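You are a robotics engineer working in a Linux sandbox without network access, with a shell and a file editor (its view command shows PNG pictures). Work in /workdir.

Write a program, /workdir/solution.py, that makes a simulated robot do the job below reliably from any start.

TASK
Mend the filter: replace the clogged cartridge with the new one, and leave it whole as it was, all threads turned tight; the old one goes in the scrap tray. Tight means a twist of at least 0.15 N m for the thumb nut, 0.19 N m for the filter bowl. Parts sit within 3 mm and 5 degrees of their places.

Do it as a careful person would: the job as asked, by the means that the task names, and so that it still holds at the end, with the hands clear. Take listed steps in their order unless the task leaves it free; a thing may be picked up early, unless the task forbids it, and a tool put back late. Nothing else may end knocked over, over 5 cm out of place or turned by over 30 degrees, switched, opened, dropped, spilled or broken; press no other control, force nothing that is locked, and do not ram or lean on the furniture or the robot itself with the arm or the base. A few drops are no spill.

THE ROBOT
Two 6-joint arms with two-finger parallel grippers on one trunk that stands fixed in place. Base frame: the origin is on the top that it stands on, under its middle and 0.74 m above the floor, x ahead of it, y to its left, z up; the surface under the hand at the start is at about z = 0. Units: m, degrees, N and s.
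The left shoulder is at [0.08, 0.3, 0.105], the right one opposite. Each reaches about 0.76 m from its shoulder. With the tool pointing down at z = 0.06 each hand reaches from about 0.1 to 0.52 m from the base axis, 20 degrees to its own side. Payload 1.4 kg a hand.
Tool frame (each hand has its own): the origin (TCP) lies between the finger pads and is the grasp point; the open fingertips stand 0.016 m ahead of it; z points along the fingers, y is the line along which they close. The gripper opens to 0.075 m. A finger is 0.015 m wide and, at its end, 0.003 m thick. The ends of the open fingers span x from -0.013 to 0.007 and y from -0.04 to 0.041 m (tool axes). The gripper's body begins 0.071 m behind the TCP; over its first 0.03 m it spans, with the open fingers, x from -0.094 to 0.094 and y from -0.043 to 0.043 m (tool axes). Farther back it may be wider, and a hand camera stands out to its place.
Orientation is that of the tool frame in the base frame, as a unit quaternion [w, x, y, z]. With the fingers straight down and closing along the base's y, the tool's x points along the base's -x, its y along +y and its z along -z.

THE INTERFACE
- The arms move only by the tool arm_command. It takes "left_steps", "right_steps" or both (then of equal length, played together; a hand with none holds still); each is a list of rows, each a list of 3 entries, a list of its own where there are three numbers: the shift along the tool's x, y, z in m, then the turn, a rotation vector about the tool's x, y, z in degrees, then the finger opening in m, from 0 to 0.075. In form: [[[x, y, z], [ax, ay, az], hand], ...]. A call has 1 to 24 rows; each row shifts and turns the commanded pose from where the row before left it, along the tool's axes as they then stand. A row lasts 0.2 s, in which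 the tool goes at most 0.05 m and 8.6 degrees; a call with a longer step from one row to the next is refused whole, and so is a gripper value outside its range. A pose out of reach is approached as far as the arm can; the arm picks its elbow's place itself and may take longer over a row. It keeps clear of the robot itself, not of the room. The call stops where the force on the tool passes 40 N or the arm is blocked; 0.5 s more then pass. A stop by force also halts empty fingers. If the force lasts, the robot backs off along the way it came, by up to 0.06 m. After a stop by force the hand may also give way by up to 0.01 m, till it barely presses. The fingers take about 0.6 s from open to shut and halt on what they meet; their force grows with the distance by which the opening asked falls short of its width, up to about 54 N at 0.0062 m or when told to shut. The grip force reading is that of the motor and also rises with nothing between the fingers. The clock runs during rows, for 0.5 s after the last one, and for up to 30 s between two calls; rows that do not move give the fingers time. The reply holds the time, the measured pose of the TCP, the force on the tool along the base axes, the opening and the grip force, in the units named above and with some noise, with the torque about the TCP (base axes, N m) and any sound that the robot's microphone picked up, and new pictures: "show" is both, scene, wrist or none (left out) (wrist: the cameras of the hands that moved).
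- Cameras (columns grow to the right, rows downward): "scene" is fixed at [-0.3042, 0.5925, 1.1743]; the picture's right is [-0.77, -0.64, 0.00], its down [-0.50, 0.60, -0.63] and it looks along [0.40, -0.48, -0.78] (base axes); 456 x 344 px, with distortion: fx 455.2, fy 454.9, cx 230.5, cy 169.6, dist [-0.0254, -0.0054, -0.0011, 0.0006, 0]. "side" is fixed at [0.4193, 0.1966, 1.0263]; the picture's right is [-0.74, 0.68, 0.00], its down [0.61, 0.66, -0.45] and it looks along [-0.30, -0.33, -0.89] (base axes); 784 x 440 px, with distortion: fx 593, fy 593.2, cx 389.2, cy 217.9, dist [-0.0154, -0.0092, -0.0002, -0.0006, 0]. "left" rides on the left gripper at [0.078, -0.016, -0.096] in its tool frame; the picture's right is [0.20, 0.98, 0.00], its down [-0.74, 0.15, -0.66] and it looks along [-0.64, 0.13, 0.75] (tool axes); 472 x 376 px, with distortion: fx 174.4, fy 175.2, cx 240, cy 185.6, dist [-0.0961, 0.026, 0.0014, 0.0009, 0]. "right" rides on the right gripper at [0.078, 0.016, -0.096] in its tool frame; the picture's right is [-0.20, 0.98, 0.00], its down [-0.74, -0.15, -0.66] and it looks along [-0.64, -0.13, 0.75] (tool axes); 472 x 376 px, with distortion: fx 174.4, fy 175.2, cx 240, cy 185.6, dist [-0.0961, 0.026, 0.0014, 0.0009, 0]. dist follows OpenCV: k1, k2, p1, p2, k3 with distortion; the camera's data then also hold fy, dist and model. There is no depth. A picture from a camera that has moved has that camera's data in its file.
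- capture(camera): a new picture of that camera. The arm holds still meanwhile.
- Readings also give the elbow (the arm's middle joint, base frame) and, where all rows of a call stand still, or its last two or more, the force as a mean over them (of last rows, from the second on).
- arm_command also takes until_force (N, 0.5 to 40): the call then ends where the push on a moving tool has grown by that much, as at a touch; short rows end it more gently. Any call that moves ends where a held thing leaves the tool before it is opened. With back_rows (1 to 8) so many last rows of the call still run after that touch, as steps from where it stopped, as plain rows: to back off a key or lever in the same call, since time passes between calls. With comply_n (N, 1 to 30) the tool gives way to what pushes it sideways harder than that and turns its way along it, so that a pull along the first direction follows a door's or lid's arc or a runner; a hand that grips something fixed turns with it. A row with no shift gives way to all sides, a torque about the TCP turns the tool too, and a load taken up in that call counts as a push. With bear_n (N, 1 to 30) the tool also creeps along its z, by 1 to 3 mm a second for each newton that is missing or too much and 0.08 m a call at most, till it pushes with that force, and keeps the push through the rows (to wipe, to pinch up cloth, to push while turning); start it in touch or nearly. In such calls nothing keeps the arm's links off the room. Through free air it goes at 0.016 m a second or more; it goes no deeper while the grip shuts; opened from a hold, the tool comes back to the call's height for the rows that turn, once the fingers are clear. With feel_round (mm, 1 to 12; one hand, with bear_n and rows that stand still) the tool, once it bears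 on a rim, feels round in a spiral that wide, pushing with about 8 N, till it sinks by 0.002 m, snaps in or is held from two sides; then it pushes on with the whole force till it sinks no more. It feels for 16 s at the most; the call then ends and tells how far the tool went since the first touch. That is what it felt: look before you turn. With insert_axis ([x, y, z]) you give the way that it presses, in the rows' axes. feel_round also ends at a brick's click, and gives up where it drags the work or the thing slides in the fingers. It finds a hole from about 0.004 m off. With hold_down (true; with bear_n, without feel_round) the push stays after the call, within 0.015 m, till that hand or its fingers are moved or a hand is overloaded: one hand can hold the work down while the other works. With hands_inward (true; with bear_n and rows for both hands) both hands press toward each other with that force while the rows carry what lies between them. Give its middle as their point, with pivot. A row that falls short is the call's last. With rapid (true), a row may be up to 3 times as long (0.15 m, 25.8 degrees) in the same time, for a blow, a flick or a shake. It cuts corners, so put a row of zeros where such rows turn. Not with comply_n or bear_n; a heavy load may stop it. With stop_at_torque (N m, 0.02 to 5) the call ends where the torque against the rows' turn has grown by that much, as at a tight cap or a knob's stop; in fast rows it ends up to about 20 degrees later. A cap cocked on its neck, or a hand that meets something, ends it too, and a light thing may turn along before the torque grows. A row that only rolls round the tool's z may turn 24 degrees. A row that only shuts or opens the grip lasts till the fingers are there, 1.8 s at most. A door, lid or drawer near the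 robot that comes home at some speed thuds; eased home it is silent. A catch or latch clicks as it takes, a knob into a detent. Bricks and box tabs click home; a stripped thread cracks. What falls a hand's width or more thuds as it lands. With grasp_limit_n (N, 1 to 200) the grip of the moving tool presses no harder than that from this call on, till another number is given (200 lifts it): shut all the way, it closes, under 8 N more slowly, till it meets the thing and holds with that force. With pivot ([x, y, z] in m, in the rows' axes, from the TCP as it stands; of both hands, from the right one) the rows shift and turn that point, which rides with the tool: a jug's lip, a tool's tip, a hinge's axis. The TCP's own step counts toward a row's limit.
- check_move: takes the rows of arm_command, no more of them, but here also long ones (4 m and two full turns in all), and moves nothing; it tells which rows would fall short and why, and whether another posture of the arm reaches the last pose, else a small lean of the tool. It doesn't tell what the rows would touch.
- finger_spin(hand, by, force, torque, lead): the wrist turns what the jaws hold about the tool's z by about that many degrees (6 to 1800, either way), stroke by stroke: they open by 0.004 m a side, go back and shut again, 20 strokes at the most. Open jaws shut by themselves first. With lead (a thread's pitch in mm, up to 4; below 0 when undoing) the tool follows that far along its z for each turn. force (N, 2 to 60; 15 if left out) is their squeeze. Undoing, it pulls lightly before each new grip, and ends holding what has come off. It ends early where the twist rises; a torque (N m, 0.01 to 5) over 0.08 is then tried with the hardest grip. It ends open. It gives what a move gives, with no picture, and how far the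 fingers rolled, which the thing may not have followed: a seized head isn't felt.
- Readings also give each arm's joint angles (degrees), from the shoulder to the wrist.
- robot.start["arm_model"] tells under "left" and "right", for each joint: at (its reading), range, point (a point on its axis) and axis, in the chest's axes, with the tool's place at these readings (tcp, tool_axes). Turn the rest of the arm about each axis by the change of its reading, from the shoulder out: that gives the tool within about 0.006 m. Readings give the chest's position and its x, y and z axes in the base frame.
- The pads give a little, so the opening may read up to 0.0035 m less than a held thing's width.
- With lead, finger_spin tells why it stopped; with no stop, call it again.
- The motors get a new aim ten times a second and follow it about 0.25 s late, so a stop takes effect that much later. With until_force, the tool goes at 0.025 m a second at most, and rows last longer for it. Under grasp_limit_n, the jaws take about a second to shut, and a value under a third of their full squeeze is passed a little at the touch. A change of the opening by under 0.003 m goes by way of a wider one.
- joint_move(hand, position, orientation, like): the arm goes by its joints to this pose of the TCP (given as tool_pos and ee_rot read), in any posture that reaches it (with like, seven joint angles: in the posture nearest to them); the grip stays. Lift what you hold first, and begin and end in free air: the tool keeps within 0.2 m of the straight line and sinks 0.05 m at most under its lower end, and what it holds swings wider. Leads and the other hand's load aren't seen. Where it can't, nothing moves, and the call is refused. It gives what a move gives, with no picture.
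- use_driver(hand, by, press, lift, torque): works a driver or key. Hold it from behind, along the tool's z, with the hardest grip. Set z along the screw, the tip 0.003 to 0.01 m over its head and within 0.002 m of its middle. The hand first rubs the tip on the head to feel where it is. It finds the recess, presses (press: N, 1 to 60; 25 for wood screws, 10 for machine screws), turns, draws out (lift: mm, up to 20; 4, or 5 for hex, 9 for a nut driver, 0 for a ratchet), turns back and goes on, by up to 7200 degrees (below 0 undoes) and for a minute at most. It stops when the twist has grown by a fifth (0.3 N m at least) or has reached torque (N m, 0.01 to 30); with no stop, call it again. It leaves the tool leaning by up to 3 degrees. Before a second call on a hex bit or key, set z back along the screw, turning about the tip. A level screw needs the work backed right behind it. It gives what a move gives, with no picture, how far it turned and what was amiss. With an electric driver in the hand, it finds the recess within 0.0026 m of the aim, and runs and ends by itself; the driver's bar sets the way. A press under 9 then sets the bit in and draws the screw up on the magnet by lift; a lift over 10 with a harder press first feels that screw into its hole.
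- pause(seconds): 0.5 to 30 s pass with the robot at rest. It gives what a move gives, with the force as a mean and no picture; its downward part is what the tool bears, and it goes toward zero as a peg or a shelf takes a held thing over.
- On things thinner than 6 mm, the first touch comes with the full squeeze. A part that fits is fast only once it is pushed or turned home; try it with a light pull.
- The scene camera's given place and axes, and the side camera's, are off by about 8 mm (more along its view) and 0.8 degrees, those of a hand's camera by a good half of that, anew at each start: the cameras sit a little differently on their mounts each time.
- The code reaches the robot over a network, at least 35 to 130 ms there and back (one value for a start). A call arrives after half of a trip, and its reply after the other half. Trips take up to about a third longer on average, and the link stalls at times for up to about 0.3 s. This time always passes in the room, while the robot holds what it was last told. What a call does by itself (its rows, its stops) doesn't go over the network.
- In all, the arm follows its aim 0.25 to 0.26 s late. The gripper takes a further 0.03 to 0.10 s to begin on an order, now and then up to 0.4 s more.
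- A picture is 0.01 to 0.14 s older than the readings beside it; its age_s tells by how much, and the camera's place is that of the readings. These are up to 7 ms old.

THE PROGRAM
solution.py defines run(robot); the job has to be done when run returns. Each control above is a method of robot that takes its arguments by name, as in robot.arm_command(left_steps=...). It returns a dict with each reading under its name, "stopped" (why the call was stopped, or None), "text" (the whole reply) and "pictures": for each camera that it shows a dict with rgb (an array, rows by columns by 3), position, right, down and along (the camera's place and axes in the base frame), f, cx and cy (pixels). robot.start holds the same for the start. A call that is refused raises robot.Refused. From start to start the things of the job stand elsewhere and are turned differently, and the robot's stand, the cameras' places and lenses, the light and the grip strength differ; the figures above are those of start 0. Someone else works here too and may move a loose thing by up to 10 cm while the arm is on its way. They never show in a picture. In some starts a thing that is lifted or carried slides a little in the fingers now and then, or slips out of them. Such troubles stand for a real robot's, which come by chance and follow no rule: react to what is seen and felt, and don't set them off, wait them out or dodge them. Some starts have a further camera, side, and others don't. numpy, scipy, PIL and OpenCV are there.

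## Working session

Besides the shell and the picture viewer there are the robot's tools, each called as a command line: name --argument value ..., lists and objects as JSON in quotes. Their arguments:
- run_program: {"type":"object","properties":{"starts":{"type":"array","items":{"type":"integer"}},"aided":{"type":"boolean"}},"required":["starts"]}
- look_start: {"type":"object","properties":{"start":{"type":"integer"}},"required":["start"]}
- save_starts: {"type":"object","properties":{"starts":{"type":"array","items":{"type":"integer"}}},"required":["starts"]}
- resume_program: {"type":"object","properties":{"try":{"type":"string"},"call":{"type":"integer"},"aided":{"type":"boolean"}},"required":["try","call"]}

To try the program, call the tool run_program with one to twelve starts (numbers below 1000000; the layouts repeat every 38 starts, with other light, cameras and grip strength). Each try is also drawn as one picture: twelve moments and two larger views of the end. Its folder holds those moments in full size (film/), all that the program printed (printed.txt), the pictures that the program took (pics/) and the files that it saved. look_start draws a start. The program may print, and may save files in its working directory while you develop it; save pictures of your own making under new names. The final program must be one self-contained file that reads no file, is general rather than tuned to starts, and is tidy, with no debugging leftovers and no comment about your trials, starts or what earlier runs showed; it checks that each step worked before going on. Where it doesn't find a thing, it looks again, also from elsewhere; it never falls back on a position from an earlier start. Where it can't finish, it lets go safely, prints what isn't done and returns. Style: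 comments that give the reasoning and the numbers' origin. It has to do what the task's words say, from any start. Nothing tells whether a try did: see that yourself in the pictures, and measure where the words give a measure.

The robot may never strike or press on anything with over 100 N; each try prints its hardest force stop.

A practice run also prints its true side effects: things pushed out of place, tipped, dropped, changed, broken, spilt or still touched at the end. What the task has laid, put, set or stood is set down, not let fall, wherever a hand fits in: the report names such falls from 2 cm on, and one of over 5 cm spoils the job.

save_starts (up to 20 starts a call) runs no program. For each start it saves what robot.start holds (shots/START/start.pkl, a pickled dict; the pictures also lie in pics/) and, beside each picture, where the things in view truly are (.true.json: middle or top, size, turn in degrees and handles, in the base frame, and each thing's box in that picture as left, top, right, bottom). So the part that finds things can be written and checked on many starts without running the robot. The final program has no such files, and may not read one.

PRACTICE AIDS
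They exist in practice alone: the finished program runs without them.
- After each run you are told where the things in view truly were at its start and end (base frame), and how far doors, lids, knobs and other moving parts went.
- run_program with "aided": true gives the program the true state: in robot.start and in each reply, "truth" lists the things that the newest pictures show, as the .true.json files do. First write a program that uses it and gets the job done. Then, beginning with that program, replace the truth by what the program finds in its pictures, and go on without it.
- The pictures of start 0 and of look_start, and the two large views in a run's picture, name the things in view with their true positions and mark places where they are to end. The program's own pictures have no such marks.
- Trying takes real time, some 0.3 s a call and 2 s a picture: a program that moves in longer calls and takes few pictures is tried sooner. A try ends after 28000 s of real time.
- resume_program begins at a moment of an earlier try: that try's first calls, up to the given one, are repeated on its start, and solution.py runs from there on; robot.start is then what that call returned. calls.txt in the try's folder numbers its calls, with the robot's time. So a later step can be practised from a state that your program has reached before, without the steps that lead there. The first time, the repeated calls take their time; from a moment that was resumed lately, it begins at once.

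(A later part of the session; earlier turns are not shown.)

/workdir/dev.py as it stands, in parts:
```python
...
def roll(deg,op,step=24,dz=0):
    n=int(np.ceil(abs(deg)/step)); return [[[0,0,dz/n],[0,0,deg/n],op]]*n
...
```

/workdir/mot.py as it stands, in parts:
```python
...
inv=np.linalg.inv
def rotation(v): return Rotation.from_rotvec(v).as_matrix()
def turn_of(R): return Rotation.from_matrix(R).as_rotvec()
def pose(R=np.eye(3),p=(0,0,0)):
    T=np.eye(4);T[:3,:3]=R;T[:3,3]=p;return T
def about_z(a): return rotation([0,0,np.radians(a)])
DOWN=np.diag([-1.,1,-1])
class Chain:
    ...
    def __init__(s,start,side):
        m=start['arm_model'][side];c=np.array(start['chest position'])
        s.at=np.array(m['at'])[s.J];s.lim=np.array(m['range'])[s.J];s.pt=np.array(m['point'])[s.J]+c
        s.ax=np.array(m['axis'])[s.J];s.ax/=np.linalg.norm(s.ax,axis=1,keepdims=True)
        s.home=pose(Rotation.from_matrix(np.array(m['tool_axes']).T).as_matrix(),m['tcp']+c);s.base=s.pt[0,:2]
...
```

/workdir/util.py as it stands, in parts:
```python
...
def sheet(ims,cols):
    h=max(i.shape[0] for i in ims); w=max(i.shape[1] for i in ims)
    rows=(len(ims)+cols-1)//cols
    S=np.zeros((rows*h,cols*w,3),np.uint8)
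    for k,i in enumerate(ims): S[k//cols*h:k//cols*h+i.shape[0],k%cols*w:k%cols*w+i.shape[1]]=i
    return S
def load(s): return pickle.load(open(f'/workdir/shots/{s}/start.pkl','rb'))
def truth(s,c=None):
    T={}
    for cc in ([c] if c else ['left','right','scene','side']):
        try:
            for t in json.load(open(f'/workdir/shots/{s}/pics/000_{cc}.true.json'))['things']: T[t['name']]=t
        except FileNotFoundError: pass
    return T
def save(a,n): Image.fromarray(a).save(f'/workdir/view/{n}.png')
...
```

View /workdir/view/w.png

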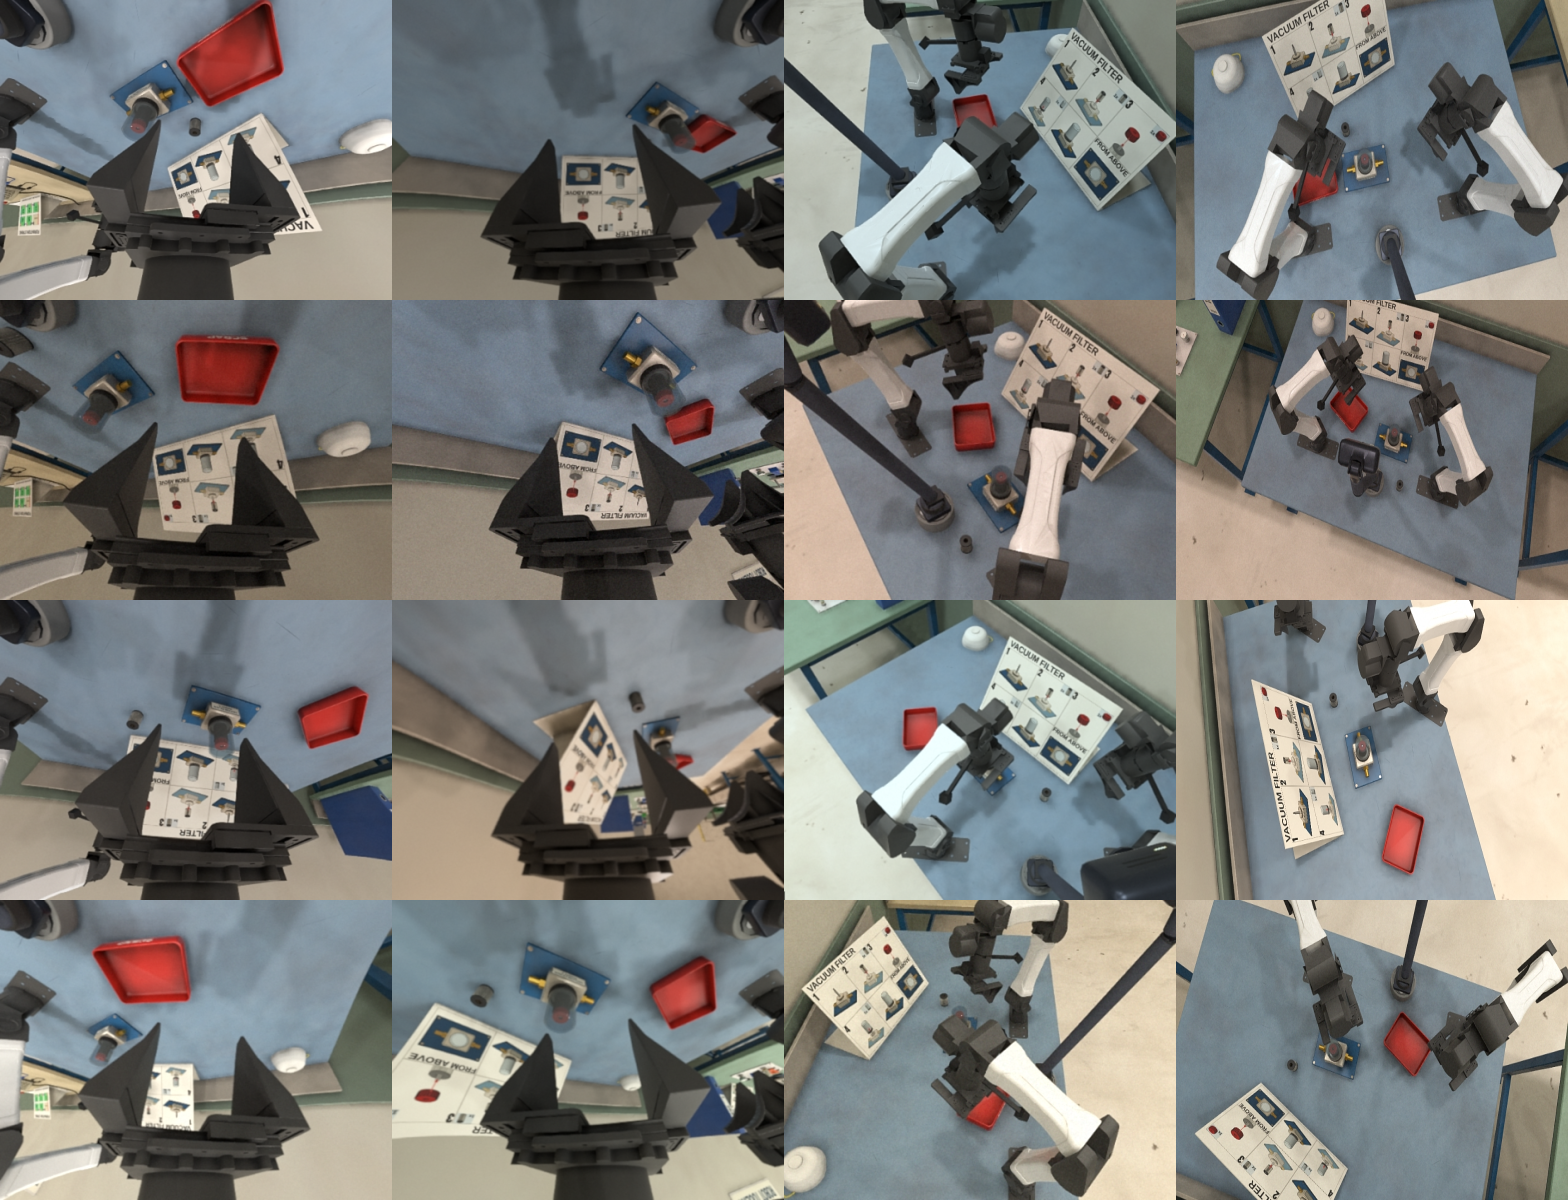

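```bash
cd /workdir && cat > vis.py <<'E'
import numpy as np, cv2
from mot import rotation,turn_of,pose,about_z,inv,DOWN,Rotation
def twist(x): return pose(rotation(x[3:6]),x[:3])
def untwist(T): return np.r_[T[:3,3],turn_of(T[:3,:3])]
def apply(T,P): return P@T[:3,:3].T+T[:3,3]
def ring(r,z,n=40):
    a=np.arange(n)*2*np.pi/n;return np.c_[r*np.cos(a),r*np.sin(a),np.full(n,z)]
def cylinder(r,z0,z1,n=40): return np.r_[ring(r,z0,n),ring(r,z1,n)]
def box(xs,ys,zs): return np.array([[x,y,z] for x in xs for y in ys for z in zs])
def filter_model():
    a=np.radians(np.linspace(0,90,4));ball=np.array([[np.cos(e)*np.cos(f),np.cos(e)*np.sin(f),np.sin(e)] for e in a for f in a])*.0054
    block=np.concatenate([(ball+[.0324,.0287,.012])*s for s in box(*[(-1,1)]*3)])+[0,0,.0246]
    P=[(block,'warm')]
    for s in(-1,1):
        P+=[(cylinder(r,s*a,s*b,n)[:,[2,0,1]]+[0,0,.0253],'warm') for r,a,b,n in((.009,.0378,.0483,6),(.00624,.0483,.068,20))]
    P+=[(cylinder(.0039,.00725,.0089,16)+c,'warm') for c in box((-.0781,.0781),(-.048,.048),[0])]
    return P+[(box((-.085,.085),(-.0548,.0548),(0,.00725)),'blue')]
FILTER=filter_model()
FINGER=np.array([[-59.8,2.9,-45],[-6.55,-.5,14],[5.9,3.06,14],[6.15,7.4,-11.7],[6.3,23.2,-50]])/1000
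def gripper(op):
    tip=np.array([[-7,0,17],[6.5,0,17],[6.5,3,17],[-7,3,17],[6.5,7.6,-11.7],[6.5,0,-11.7],[-30,0,-11.7],[-30,7.6,-11.7]])/1000
    root=np.r_[tip[4:],box((-.064,.0065),(0,.026),(-.052,-.07))]
    P=[(p+[0,op/2,0])*[1,s,1] for s in(-1,1) for p in(tip,root)]
    return P+[box((-.06,.008),(-.068,.068),(-.066,-.09)),box((-.08,.02),(-.06,.06),(-.08,-.13))]
class View:
    def __init__(s,c):
        s.c=c;s.rgb=c['rgb'];f=s.rgb.astype(np.float32)
        s.T=pose(Rotation.from_matrix(np.array([c['right'],c['down'],c['along']]).T).as_matrix(),c['position'])
        r,g,b=f[...,0],f[...,1],f[...,2]
        s.ch={'blue':-r,'warm':r-b,'red':r-g,'dark':-f.mean(2)}
        s.mask=np.zeros(r.shape,np.uint8)
    def px(s,P):
        c=s.c;z=np.maximum(P[...,2],1e-4);x=P[...,0]/z;y=P[...,1]/z
        k1,k2,p1,p2,k3=c['dist'];r2=np.minimum(x*x+y*y,9);k=1+r2*(k1+r2*(k2+r2*k3))
        return np.stack([c['f']*(x*k+2*p1*x*y+p2*(r2+2*x*x))+c['cx'],c['fy']*(y*k+p1*(r2+2*y*y)+2*p2*x*y)+c['cy']],-1)
    def edges(s,ch,uv,n,reach):
        t=np.arange(-reach-1.5,reach+1.51,0.5);tan=n[:,::-1]*[1,-1]
        G=(uv[:,None,None]+t[None,:,None,None]*n[:,None,None]+np.array([-1,0,1])[None,None,:,None]*tan[:,None,None]).astype(np.float32).reshape(len(uv),-1,2)
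        p=cv2.remap(s.ch[ch],G[...,0],G[...,1],cv2.INTER_CUBIC,borderMode=cv2.BORDER_REPLICATE).reshape(len(uv),-1,3).mean(2)
        d=(p[:,:-4]+p[:,1:-3]*1.5-p[:,3:-1]*1.5-p[:,4:])/2.5;t=t[2:-2]
        peak=(d[:,1:-1]>=d[:,:-2])&(d[:,1:-1]>=d[:,2:])
        k=np.argmax(d[:,1:-1]*peak*np.exp(-.5*(t[1:-1]/reach)**2),1)+1;i=np.arange(len(uv))
        a,b,c=d[i,k-1],d[i,k],d[i,k+1]
        return uv+n*(t[k]+np.clip(.25*(a-c)/np.minimum(a-2*b+c,-1e-6),-.25,.25))[:,None],b*peak[i,k-1]
    def outline(s,C,step=2.):
        C=C[C[:,2]>.01]
        if len(C)<3: return np.zeros((0,3)),np.zeros((0,3))
        A=C[cv2.convexHull((C[:,:2]/C[:,2:]).astype(np.float32),returnPoints=False)[:,0]];D=np.roll(A,-1,0)-A
        L=np.minimum(np.linalg.norm(s.px(A+D)-s.px(A),axis=1),500)+1e-9;c=np.r_[0,np.cumsum(L)]
        t=np.arange(step/2,c[-1],step);k=np.searchsorted(c,t)-1
        return A[k]+D[k]*((t-c[k])/L[k])[:,None],D[k]
    def normals(s,Q,D):
        uv=s.px(Q);n=(s.px(Q+D*.01)-uv)[:,::-1]*[1,-1]
        return uv,n/(np.linalg.norm(n,axis=1,keepdims=True)+1e-12)
    def paint(s,mask,Q,grow=2):
        if len(Q)>2:
            q=np.int32(np.clip(s.px(Q),-2000,2000)*16)
            cv2.fillPoly(mask,[q],1,shift=4);cv2.polylines(mask,[q],True,1,2*grow,shift=4)
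    def hide(s,T,solids,grow=2):
        for P in solids: s.paint(s.mask,s.outline(apply(T,P),4.)[0],grow)
    def free(s,uv,mask):
        ok=(uv[...,0]>3)&(uv[...,1]>3)&(uv[...,0]<mask.shape[1]-4)&(uv[...,1]<mask.shape[0]-4)
        ok[ok]=mask[np.int32(uv[ok][:,1]+.5),np.int32(uv[ok][:,0]+.5)]==0
        return ok
    def trace(s,model,T,reach):
        mask=s.mask.copy();out=[]
        for P,ch in model:
            Q,D=s.outline(apply(T,P))
            if ch and len(Q):
                uv,n=s.normals(Q,D);ok=s.free(uv,mask)
                if ok.any(): out.append((apply(inv(T),Q[ok]),n[ok],*s.edges(ch,uv[ok],n[ok],reach)))
            s.paint(mask,Q)
        return [np.concatenate(o) for o in zip(*out)]
def fit(view,trace,place,cov,reaches,x=None):
    prior=inv(cov);x=np.zeros(len(cov)) if x is None else x
    for reach in reaches:
        found=trace(place(x),reach)
        if not found: return x,prior*0,0.,0
        P,n,uv,g=found;sure=np.clip((g-3)/10,0,1)
        off=lambda x:((view.px(apply(place(x),P))-uv)*n).sum(1)
        for scale in(.5,.25,.25):
            r=off(x);J=np.array([off(x+e*1e-5)-r for e in np.eye(len(x))]).T/1e-5
            w=sure/(1+(r/(reach*scale))**2);H=J.T@(J*w[:,None])
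            x=x-np.linalg.solve(H+prior,J.T@(w*r)+prior@x)
    r=off(x);view.dbg=(uv+n*r[:,None],r,sure)
    return x,H,np.mean((abs(r)<.8)*sure),len(r)
def mount(side):
    s=1 if side=='right' else -1
    return pose(Rotation.from_matrix(np.array([[-.2029*s,.9792,0],[-.7385,-.1531*s,-.6567],[-.643,-.1332*s,.7542]]).T).as_matrix(),[.07815,.01623*s,-.0962])
def trace_fingers(v,op):
    P=[];D=[]
    for s in(-1,1):
        F=(FINGER+[0,op/2,0])*[1,s,1]
        for i,j,a,b,n in((0,1,.22,.82,24),(2,3,.2,.7,8),(3,4,.1,.88,28)):
            P+=[F[i]+t*(F[j]-F[i]) for t in np.linspace(a,b,n)];D+=[(F[j]-F[i])*s]*n
    P=np.array(P);D=np.array(D)
    def trace(T,reach):
        uv,n=v.normals(apply(T,P),D@T[:3,:3].T)
        return P,n,*v.edges('dark',uv,n,reach)
    return trace
MOUNT_COV=np.diag(np.array([.0025,.0025,.005,.006,.006,.006])**2)
def draw(v,z=2):
    im=cv2.resize(v.rgb,None,fx=z,fy=z,interpolation=cv2.INTER_CUBIC)
    m=cv2.resize(v.mask,None,fx=z,fy=z);im[cv2.Canny(m*255,50,100)>0]=(255,255,0)
    for p,e,s in zip(*getattr(v,'dbg',([],[],[]))): cv2.circle(im,tuple(np.int32((p+.5)*z-.5)),1,(0,255,0) if abs(e)<.8 and s>.3 else (255,0,255),-1)
    return im
E
cat > efit.py <<'E'
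from vis import *; from util import sheet,save,truth; import pickle,glob,mot
np.set_printoptions(suppress=True,linewidth=220,precision=1)
def readpose(r,s):
    w,x,y,z=r[s+'_ee_rot'];return pose(Rotation.from_quat([x,y,z,w]).as_matrix(),r[s+'_tool_pos'])
OUT={};ims=[]
for s in (1,2,4,5,6,9,21,27,30,31,36,37):
    st,L=pickle.load(open(f'runs/014_start{s}/log.pkl','rb'));t=truth(s)['filter bowl']
    F=pose(about_z(t['yaw']),[*t['centre'][:2],0])
    for side in('left','right'):
        items=[(tag,r) for sd,tag,T,r in L if sd==side and r.get('pictures')]
        X0=mount(side);xs=[]
        for tag,r in items:
            v=View(r['pictures'][side]);x,H,q,n=fit(v,trace_fingers(v,.0749),lambda x:inv(X0@twist(x)),MOUNT_COV,(10,8,5,3,2,2));xs.append(np.r_[x*1000,q*100])
        xs=np.array(xs);X=X0@twist(np.median(xs,0)[:6]/1000);print(s,side,'mount',np.median(xs,0),xs.std(0))
        e=np.zeros(6);res=[]
        for k,(tag,r) in enumerate(items):
            v=View(r['pictures'][side]);v.hide(inv(X),gripper(.075));R=readpose(r,side)
            model=[(cylinder(.0275,.042,.126),None)]+FILTER;best=None
            rng=np.random.default_rng(0)
            for trial in range(40 if k==0 else 8):
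                x0=e if trial==0 else e+rng.normal(size=6)*np.r_[[.003]*3,[.04 if k==0 else .015]*3]
                o=fit(v,lambda T,reach:v.trace(model,T,reach),lambda x:inv(R@twist(x)@X)@F,np.diag(np.r_[[.01]*3,[.08]*3]**2),(8,5,3,2,2),x0)
                if best is None or o[2]>best[2]: best=o;dbg=v.dbg
                if o[2]>.7:break
            v.dbg=dbg
            if best[2]>.5: e=best[0]
            res.append((tag,r[side+'_joint angles'],R,*best))
            if k in(0,2): ims.append(draw(v,1)[:300,40:432])
        OUT[s,side]=(mot.Chain(st,side),res,F)
        print('   q',[int(o[5]*100) for o in res])
pickle.dump(OUT,open('efit.pkl','wb'));save(sheet(ims[:16],4),'w')
E
time python efit.py
```

```text
1 left mount [-0.3  3.8 -5.2 -3.8  2.9  4.5 97.6] [0.  0.  0.1 0.4 0.2 0.2 3.4]
   q [92, 92, 88, 90, 84, 24, 34, 21, 12, 35, 52, 45, 40, 35]
1 right mount [ 0.1 -2.   4.6  3.5  1.   2.8 93.9] [0.  0.  0.1 0.4 0.6 0.4 2.8]
   q [91, 81, 71, 87]
2 left mount [ 2.7 -1.1 -8.   3.8  2.7 -1.2 97.7] [0.1 0.1 0.1 0.3 0.3 0.4 1.7]
   q [91, 91, 85, 93]
2 right mount [-0.7  0.8 -0.9 -0.8  2.1  2.5 90.8] [0.1 0.1 0.1 0.6 0.6 0.5 4.4]
   q [88, 85, 91, 81, 76, 36, 30, 38, 32, 86, 90, 91, 87, 89]
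4 left mount [-0.4  5.6 -5.9 -2.6 -0.2  1.  97.9] [0.  0.  0.1 0.1 0.3 0.2 3.6]
   q [98, 91, 86, 34, 17, 87, 11, 12, 86, 89, 86, 88, 29, 40]
4 right mount [-1.1 -1.3 -5.5 -0.6 -1.7 -0.2 96.6] [0.  0.1 0.  0.4 0.2 0.3 1.1]
   q [90, 87, 87, 87]
5 left mount [-0.5 -0.5  8.7  1.4 -0.6 -0.1 91.3] [ 0.   0.   0.   0.3  0.5  0.4 10. ]
   q [91, 88, 87, 93]
5 right mount [-0.7 -0.8 -0.7 -1.4  1.8  3.2 85.2] [0.1 0.1 0.1 0.7 0.6 0.5 8.8]
   q [89, 85, 91, 46, 6, 87, 88, 84, 14, 36, 74, 87, 44, 42]
6 left mount [-3.  -1.8  5.5 -0.7 -1.   3.3 94.7] [0.1 0.1 0.1 0.6 0.5 0.3 2.2]
   q [89, 91, 93, 89, 80, 92, 92, 87, 89, 87, 90, 91, 86, 87]
6 right mount [-1.2 -6.1 -0.6  2.8 -3.  -2.8 95.1] [0.  0.1 0.2 0.4 0.4 0.5 2.3]
   q [70, 85, 75, 72]
9 left mount [ 1.4  1.  -1.2  3.1  0.7 -2.7 95.1] [0.  0.  0.1 0.3 0.4 0.3 3.7]
   q [93, 91, 90, 91, 87, 46, 50, 32, 88, 91, 89, 90, 92, 91]
9 right mount [-0.   0.2  3.7  3.3  2.3  3.5 96.3] [0.1 0.1 0.1 0.2 0.4 0.3 2.7]
   q [91, 87, 85, 88]
21 left mount [-2.1 -1.6  3.1  4.3 -4.  -5.  94.8] [0.1 0.1 0.2 0.7 0.6 0.6 3.2]
   q [50, 84, 90, 20, 6, 87, 14, 8, 86, 86, 41, 27, 18, 20]
21 right mount [ 4.8 -1.1 -5.6  3.4  3.9  0.5 94.1] [0.1 0.1 0.1 0.4 0.4 0.3 2.8]
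   q [92, 79, 73, 90]
27 left mount [ 1.7  2.2  2.3 -5.   1.5 -2.2 97.4] [0.  0.  0.  0.  0.2 0.3 1.7]
   q [95, 89, 86, 94]
27 right mount [ 1.7  1.4  0.9 -2.5  4.3  5.8 90.7] [0.1 0.1 0.1 0.7 0.5 0.7 5.4]
   q [89, 85, 89, 86, 80, 89, 87, 83, 83, 84, 94, 92, 91, 94]
30 left mount [-1.6  2.9  8.5 -3.4  2.1  6.6 94.9] [0.1 0.  0.1 0.3 0.5 0.5 3.4]
   q [91, 91, 91, 90, 85, 92, 87, 82, 86, 88, 92, 95, 94, 90]
30 right mount [ 4.2 -2.4  8.9  0.5  4.8  0.8 90. ] [0.  0.  0.  0.3 0.2 0.6 2.6]
   q [90, 82, 86, 88]
31 left mount [-1.5 -3.8 -4.5  2.5  0.7  3.6 88.2] [0.1 0.1 0.1 0.5 0.9 0.7 9.2]
   q [89, 88, 83, 81, 83, 83, 87, 75, 17, 86, 87, 87, 87, 84]
31 right mount [ 2.  -2.7 -4.5  2.7  2.7  1.7 89.4] [0.  0.1 0.  0.5 0.2 0.2 6. ]
   q [90, 85, 83, 84]
36 left mount [-1.2  0.5  2.   2.4  0.6  2.7 97.9] [0.1 0.1 0.1 0.3 0.5 0.4 1.1]
   q [90, 93, 89, 91]
36 right mount [ 2.6  3.6  1.7  1.6  4.6  4.3 95.8] [0.1 0.  0.1 0.6 0.6 0.6 4.5]
   q [90, 89, 88, 82, 80, 90, 91, 87, 82, 89, 85, 91, 84, 85]
37 left mount [ 1.8 -0.8  4.3 -1.8  4.9  6.3 95.9] [0.1 0.1 0.2 0.4 0.4 0.4 2.8]
   q [87, 90, 89, 84, 70, 91, 93, 85, 38, 88, 92, 92, 90, 85]
37 right mount [ 0.5  4.9 -7.2 -1.1  1.5  3.1 93.5] [0.  0.  0.1 0.2 0.3 0.3 4.6]
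   q [93, 91, 84, 92]
real	0m34.101s
user	0m34.000s
sys	0m0.201s
```

View /workdir/view/w.png

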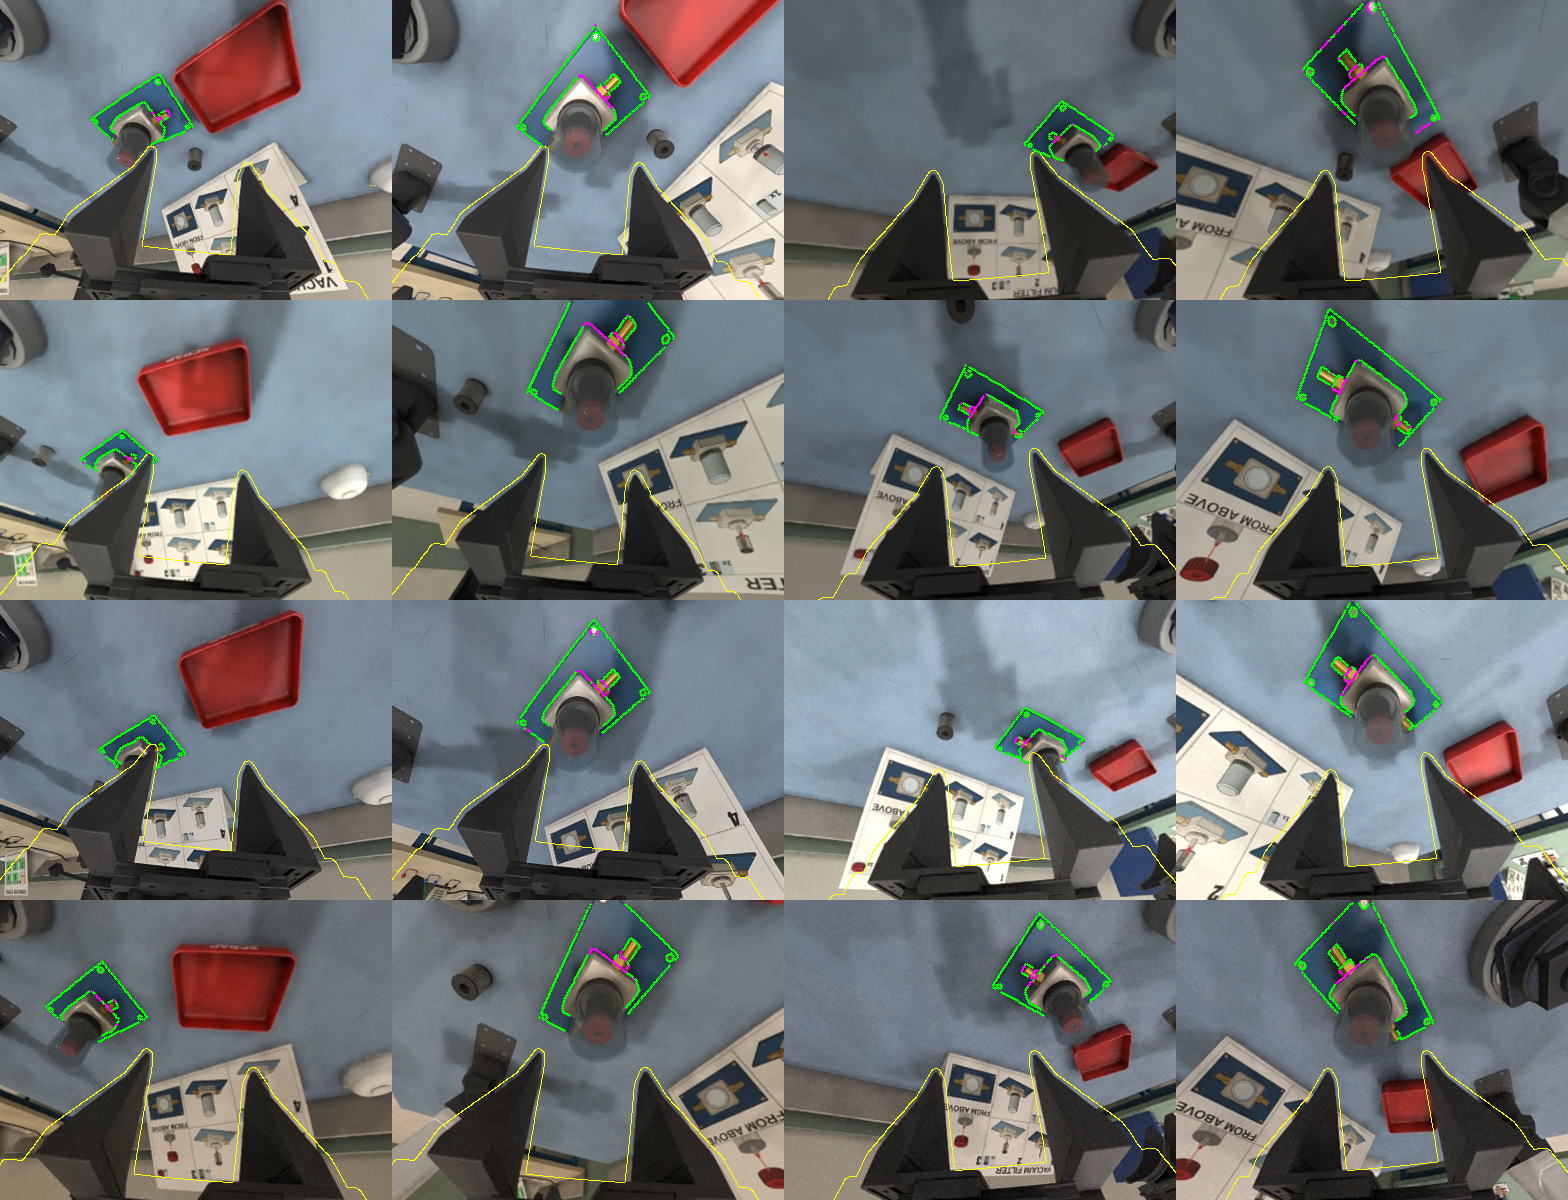

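```bash
cd /workdir && ls -la && cat mot.py && cat vis.py
```

```text
total 268
drwxr-xr-x  9 agent agent   4096 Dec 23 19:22 .
drwxr-xr-x 22 root  root    4096 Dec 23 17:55 ..
drwxr-xr-x  2 agent agent   4096 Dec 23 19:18 __pycache__
-rw-r--r--  1 agent agent   1424 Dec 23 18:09 ba0.py
-rw-r--r--  1 agent agent   2982 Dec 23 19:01 dev.py
-rw-r--r--  1 agent agent   4425 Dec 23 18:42 dims.pkl
-rw-r--r--  1 agent agent   3914 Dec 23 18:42 dims.py
-rw-r--r--  1 agent agent 162242 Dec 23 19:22 efit.pkl
-rw-r--r--  1 agent agent   1899 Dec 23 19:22 efit.py
-rw-r--r--  1 agent agent   4587 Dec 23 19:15 fba.pkl
-rw-r--r--  1 agent agent   3360 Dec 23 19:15 fba.py
-rw-r--r--  1 agent agent   1469 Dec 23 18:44 fing.py
-rw-r--r--  1 agent agent   1300 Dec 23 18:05 kin.py
-rw-r--r--  1 agent agent   3644 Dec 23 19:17 mot.py
drwxr-xr-x  2 agent agent   4096 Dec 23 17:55 pics
drwxr-xr-x 25 agent agent   4096 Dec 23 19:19 runs
drwxr-xr-x 40 agent agent   4096 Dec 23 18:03 shots
-rw-r--r--  1 agent agent   1419 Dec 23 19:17 solution.py
drwxr-xr-x  2 agent agent   4096 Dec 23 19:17 src
drwxr-xr-x  3 agent agent   4096 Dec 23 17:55 start0
-rw-r--r--  1 agent agent   1566 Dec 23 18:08 util.py
drwxr-xr-x  2 agent agent   4096 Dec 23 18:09 view
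-rw-r--r--  1 agent agent   6140 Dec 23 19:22 vis.py
-rw-r--r--  1 agent agent   4146 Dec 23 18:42 vis0.py
import numpy as np, pickle
from scipy.spatial.transform import Rotation
inv=np.linalg.inv
def rotation(v): return Rotation.from_rotvec(v).as_matrix()
def turn_of(R): return Rotation.from_matrix(R).as_rotvec()
def pose(R=np.eye(3),p=(0,0,0)):
    T=np.eye(4);T[:3,:3]=R;T[:3,3]=p;return T
def about_z(a): return rotation([0,0,np.radians(a)])
DOWN=np.diag([-1.,1,-1])
class Chain:
    J=[0,1,3,4,5,6]
    def __init__(s,start,side):
        m=start['arm_model'][side];c=np.array(start['chest position'])
        s.at=np.array(m['at'])[s.J];s.lim=np.array(m['range'])[s.J];s.pt=np.array(m['point'])[s.J]+c
        s.ax=np.array(m['axis'])[s.J];s.ax/=np.linalg.norm(s.ax,axis=1,keepdims=True)
        s.home=pose(Rotation.from_matrix(np.array(m['tool_axes']).T).as_matrix(),m['tcp']+c);s.base=s.pt[0,:2]
    def fk(s,q):
        T=np.eye(4);A=[];P=[]
        for R,a,p in zip(rotation(s.ax*np.radians(q-s.at)[:,None]),s.ax,s.pt):
            A.append(T[:3,:3]@a);P.append(T[:3,:3]@p+T[:3,3]);T=T@pose(R,p-R@p)
        T=T@s.home;A=np.array(A);P=np.array(P)
        return T,np.c_[np.cross(A,T[:3,3]-P),A].T,P
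    def ik(s,T,margin=2):
        az,r,z,tilt,spin=s.split(T)
        q=np.array([-az*np.sign(-s.ax[0,2]),0,100,80,90,0.]);q[0]=az*np.sign(s.ax[0,2]);q[5]=spin*np.sign(s.ax[5,2])
        for i in range(40):
            now,J,_=s.fk(q);e=np.r_[T[:3,3]-now[:3,3],turn_of(T[:3,:3]@now[:3,:3].T)*.2];J[3:]*=.2
            if np.linalg.norm(e)<1e-4:break
            d=np.degrees(J.T@np.linalg.solve(J@J.T+1e-5*np.eye(6),e));q+=d*min(1,25/abs(d).max())
        return q,np.linalg.norm(e)<1e-3 and (q>s.lim[:,0]+margin).all() and (q<s.lim[:,1]-margin).all()
    def split(s,T):
        d=T[:2,3]-s.base;az=np.degrees(np.arctan2(d[1],d[0]));R=about_z(-az)@T[:3,:3]@DOWN
        n=np.cross([0,0,1],R[:,2]);tilt=n*np.arccos(np.clip(R[2,2],-1,1))/max(np.linalg.norm(n),1e-9)
        return az,np.hypot(*d),T[2,3],tilt,np.degrees(turn_of(rotation(-tilt)@R)[2])
    def join(s,az,r,z,tilt,spin):
        R=about_z(az);return pose(R@rotation(tilt)@about_z(spin)@DOWN,R@[r,0,z]+[*s.base,0])
    def at_point(s,p,lean=0,spin=0):
        az,r,z,_,_=s.split(pose(DOWN,p));return s.join(az,r,z,np.radians([0,-lean,0]),spin)
    def least_lean(s,p,spin=0,margin=3):
        for lean in range(0,60,2):
            if s.ik(s.at_point(p,lean,spin),margin)[1]: return lean
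class Hand:
    def __init__(s,robot,side,log):
        s.robot,s.side,s.log=robot,side,log;s.chain=Chain(robot.start,side);s.take(robot.start);s.aim=s.read.copy();s.op=.075
    def take(s,r):
        w,x,y,z=r[s.side+'_ee_rot'];s.read=pose(Rotation.from_quat([x,y,z,w]).as_matrix(),r[s.side+'_tool_pos']);s.r=r
    def go(s,T,show='none',tag=''):
        a,b=s.chain.split(s.aim),s.chain.split(T)
        for n in range(1,200):
            path=[s.chain.join(*[u+(v-u)*k/n for u,v in zip(a,b)]) for k in range(n+1)]
            D=[inv(p)@q for p,q in zip(path,path[1:])]
            rows=[[list(d[:3,3]),list(np.degrees(turn_of(d[:3,:3]))),s.op] for d in D]
            if max(max(np.linalg.norm(r[0])/.03,np.linalg.norm(r[1])/8.4) for r in rows)<1:break
        rows+=[[[0,0,0],[0,0,0],s.op]]
        for k in range(0,len(rows),24):
            r=s.robot.arm_command(**{s.side+'_steps':rows[k:k+24]},show=show if k+24>=len(rows) else 'none')
        s.aim=T;s.take(r);s.log.append((s.side,tag,T,r))
        print(s.side,tag,r['clock'],np.round((s.read-T)[:3,3]*1000,1),np.round(np.degrees(turn_of(s.read[:3,:3]@T[:3,:3].T)),1),r[s.side+'_joint angles'],r['stopped'] or '',[l for l in r['text'].split('\n') if not l.startswith(('left_','right_','chest','clock'))] or '')
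        return r
import numpy as np, cv2
from mot import rotation,turn_of,pose,about_z,inv,DOWN,Rotation
def twist(x): return pose(rotation(x[3:6]),x[:3])
def untwist(T): return np.r_[T[:3,3],turn_of(T[:3,:3])]
def apply(T,P): return P@T[:3,:3].T+T[:3,3]
def ring(r,z,n=40):
    a=np.arange(n)*2*np.pi/n;return np.c_[r*np.cos(a),r*np.sin(a),np.full(n,z)]
def cylinder(r,z0,z1,n=40): return np.r_[ring(r,z0,n),ring(r,z1,n)]
def box(xs,ys,zs): return np.array([[x,y,z] for x in xs for y in ys for z in zs])
def filter_model():
    a=np.radians(np.linspace(0,90,4));ball=np.array([[np.cos(e)*np.cos(f),np.cos(e)*np.sin(f),np.sin(e)] for e in a for f in a])*.0054
    block=np.concatenate([(ball+[.0324,.0287,.012])*s for s in box(*[(-1,1)]*3)])+[0,0,.0246]
    P=[(block,'warm')]
    for s in(-1,1):
        P+=[(cylinder(r,s*a,s*b,n)[:,[2,0,1]]+[0,0,.0253],'warm') for r,a,b,n in((.009,.0378,.0483,6),(.00624,.0483,.068,20))]
    P+=[(cylinder(.0039,.00725,.0089,16)+c,'warm') for c in box((-.0781,.0781),(-.048,.048),[0])]
    return P+[(box((-.085,.085),(-.0548,.0548),(0,.00725)),'blue')]
FILTER=filter_model()
FINGER=np.array([[-59.8,2.9,-45],[-6.55,-.5,14],[5.9,3.06,14],[6.15,7.4,-11.7],[6.3,23.2,-50]])/1000
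def gripper(op):
    tip=np.array([[-7,0,17],[6.5,0,17],[6.5,3,17],[-7,3,17],[6.5,7.6,-11.7],[6.5,0,-11.7],[-30,0,-11.7],[-30,7.6,-11.7]])/1000
    root=np.r_[tip[4:],box((-.064,.0065),(0,.026),(-.052,-.07))]
    P=[(p+[0,op/2,0])*[1,s,1] for s in(-1,1) for p in(tip,root)]
    return P+[box((-.06,.008),(-.068,.068),(-.066,-.09)),box((-.08,.02),(-.06,.06),(-.08,-.13))]
class View:
    def __init__(s,c):
        s.c=c;s.rgb=c['rgb'];f=s.rgb.astype(np.float32)
        s.T=pose(Rotation.from_matrix(np.array([c['right'],c['down'],c['along']]).T).as_matrix(),c['position'])
        r,g,b=f[...,0],f[...,1],f[...,2]
        s.ch={'blue':-r,'warm':r-b,'red':r-g,'dark':-f.mean(2)}
        s.mask=np.zeros(r.shape,np.uint8)
    def px(s,P):
        c=s.c;z=np.maximum(P[...,2],1e-4);x=P[...,0]/z;y=P[...,1]/z
        k1,k2,p1,p2,k3=c['dist'];r2=np.minimum(x*x+y*y,9);k=1+r2*(k1+r2*(k2+r2*k3))
        return np.stack([c['f']*(x*k+2*p1*x*y+p2*(r2+2*x*x))+c['cx'],c['fy']*(y*k+p1*(r2+2*y*y)+2*p2*x*y)+c['cy']],-1)
    def edges(s,ch,uv,n,reach):
        t=np.arange(-reach-1.5,reach+1.51,0.5);tan=n[:,::-1]*[1,-1]
        G=(uv[:,None,None]+t[None,:,None,None]*n[:,None,None]+np.array([-1,0,1])[None,None,:,None]*tan[:,None,None]).astype(np.float32).reshape(len(uv),-1,2)
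        p=cv2.remap(s.ch[ch],G[...,0],G[...,1],cv2.INTER_CUBIC,borderMode=cv2.BORDER_REPLICATE).reshape(len(uv),-1,3).mean(2)
        d=(p[:,:-4]+p[:,1:-3]*1.5-p[:,3:-1]*1.5-p[:,4:])/2.5;t=t[2:-2]
        peak=(d[:,1:-1]>=d[:,:-2])&(d[:,1:-1]>=d[:,2:])
        k=np.argmax(d[:,1:-1]*peak*np.exp(-.5*(t[1:-1]/reach)**2),1)+1;i=np.arange(len(uv))
        a,b,c=d[i,k-1],d[i,k],d[i,k+1]
        return uv+n*(t[k]+np.clip(.25*(a-c)/np.minimum(a-2*b+c,-1e-6),-.25,.25))[:,None],b*peak[i,k-1]
    def outline(s,C,step=2.):
        C=C[C[:,2]>.01]
        if len(C)<3: return np.zeros((0,3)),np.zeros((0,3))
        A=C[cv2.convexHull((C[:,:2]/C[:,2:]).astype(np.float32),returnPoints=False)[:,0]];D=np.roll(A,-1,0)-A
        L=np.minimum(np.linalg.norm(s.px(A+D)-s.px(A),axis=1),500)+1e-9;c=np.r_[0,np.cumsum(L)]
        t=np.arange(step/2,c[-1],step);k=np.searchsorted(c,t)-1
        return A[k]+D[k]*((t-c[k])/L[k])[:,None],D[k]
    def normals(s,Q,D):
        uv=s.px(Q);n=(s.px(Q+D*.01)-uv)[:,::-1]*[1,-1]
        return uv,n/(np.linalg.norm(n,axis=1,keepdims=True)+1e-12)
    def paint(s,mask,Q,grow=2):
        if len(Q)>2:
            q=np.int32(np.clip(s.px(Q),-2000,2000)*16)
            cv2.fillPoly(mask,[q],1,shift=4);cv2.polylines(mask,[q],True,1,2*grow,shift=4)
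    def hide(s,T,solids,grow=2):
        for P in solids: s.paint(s.mask,s.outline(apply(T,P),4.)[0],grow)
    def free(s,uv,mask):
        ok=(uv[...,0]>3)&(uv[...,1]>3)&(uv[...,0]<mask.shape[1]-4)&(uv[...,1]<mask.shape[0]-4)
        ok[ok]=mask[np.int32(uv[ok][:,1]+.5),np.int32(uv[ok][:,0]+.5)]==0
        return ok
    def trace(s,model,T,reach):
        mask=s.mask.copy();out=[]
        for P,ch in model:
            Q,D=s.outline(apply(T,P))
            if ch and len(Q):
                uv,n=s.normals(Q,D);ok=s.free(uv,mask)
                if ok.any(): out.append((apply(inv(T),Q[ok]),n[ok],*s.edges(ch,uv[ok],n[ok],reach)))
            s.paint(mask,Q)
        return [np.concatenate(o) for o in zip(*out)]
def fit(view,trace,place,cov,reaches,x=None):
    prior=inv(cov);x=np.zeros(len(cov)) if x is None else x
    for reach in reaches:
        found=trace(place(x),reach)
        if not found: return x,prior*0,0.,0
        P,n,uv,g=found;sure=np.clip((g-3)/10,0,1)
        off=lambda x:((view.px(apply(place(x),P))-uv)*n).sum(1)
        for scale in(.5,.25,.25):
            r=off(x);J=np.array([off(x+e*1e-5)-r for e in np.eye(len(x))]).T/1e-5
            w=sure/(1+(r/(reach*scale))**2);H=J.T@(J*w[:,None])
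            x=x-np.linalg.solve(H+prior,J.T@(w*r)+prior@x)
    r=off(x);view.dbg=(uv+n*r[:,None],r,sure)
    return x,H,np.mean((abs(r)<.8)*sure),len(r)
def mount(side):
    s=1 if side=='right' else -1
    return pose(Rotation.from_matrix(np.array([[-.2029*s,.9792,0],[-.7385,-.1531*s,-.6567],[-.643,-.1332*s,.7542]]).T).as_matrix(),[.07815,.01623*s,-.0962])
def trace_fingers(v,op):
    P=[];D=[]
    for s in(-1,1):
        F=(FINGER+[0,op/2,0])*[1,s,1]
        for i,j,a,b,n in((0,1,.22,.82,24),(2,3,.2,.7,8),(3,4,.1,.88,28)):
            P+=[F[i]+t*(F[j]-F[i]) for t in np.linspace(a,b,n)];D+=[(F[j]-F[i])*s]*n
    P=np.array(P);D=np.array(D)
    def trace(T,reach):
        uv,n=v.normals(apply(T,P),D@T[:3,:3].T)
        return P,n,*v.edges('dark',uv,n,reach)
    return trace
MOUNT_COV=np.diag(np.array([.0025,.0025,.005,.006,.006,.006])**2)
def draw(v,z=2):
    im=cv2.resize(v.rgb,None,fx=z,fy=z,interpolation=cv2.INTER_CUBIC)
    m=cv2.resize(v.mask,None,fx=z,fy=z);im[cv2.Canny(m*255,50,100)>0]=(255,255,0)
    for p,e,s in zip(*getattr(v,'dbg',([],[],[]))): cv2.circle(im,tuple(np.int32((p+.5)*z-.5)),1,(0,255,0) if abs(e)<.8 and s>.3 else (255,0,255),-1)
    return im
```

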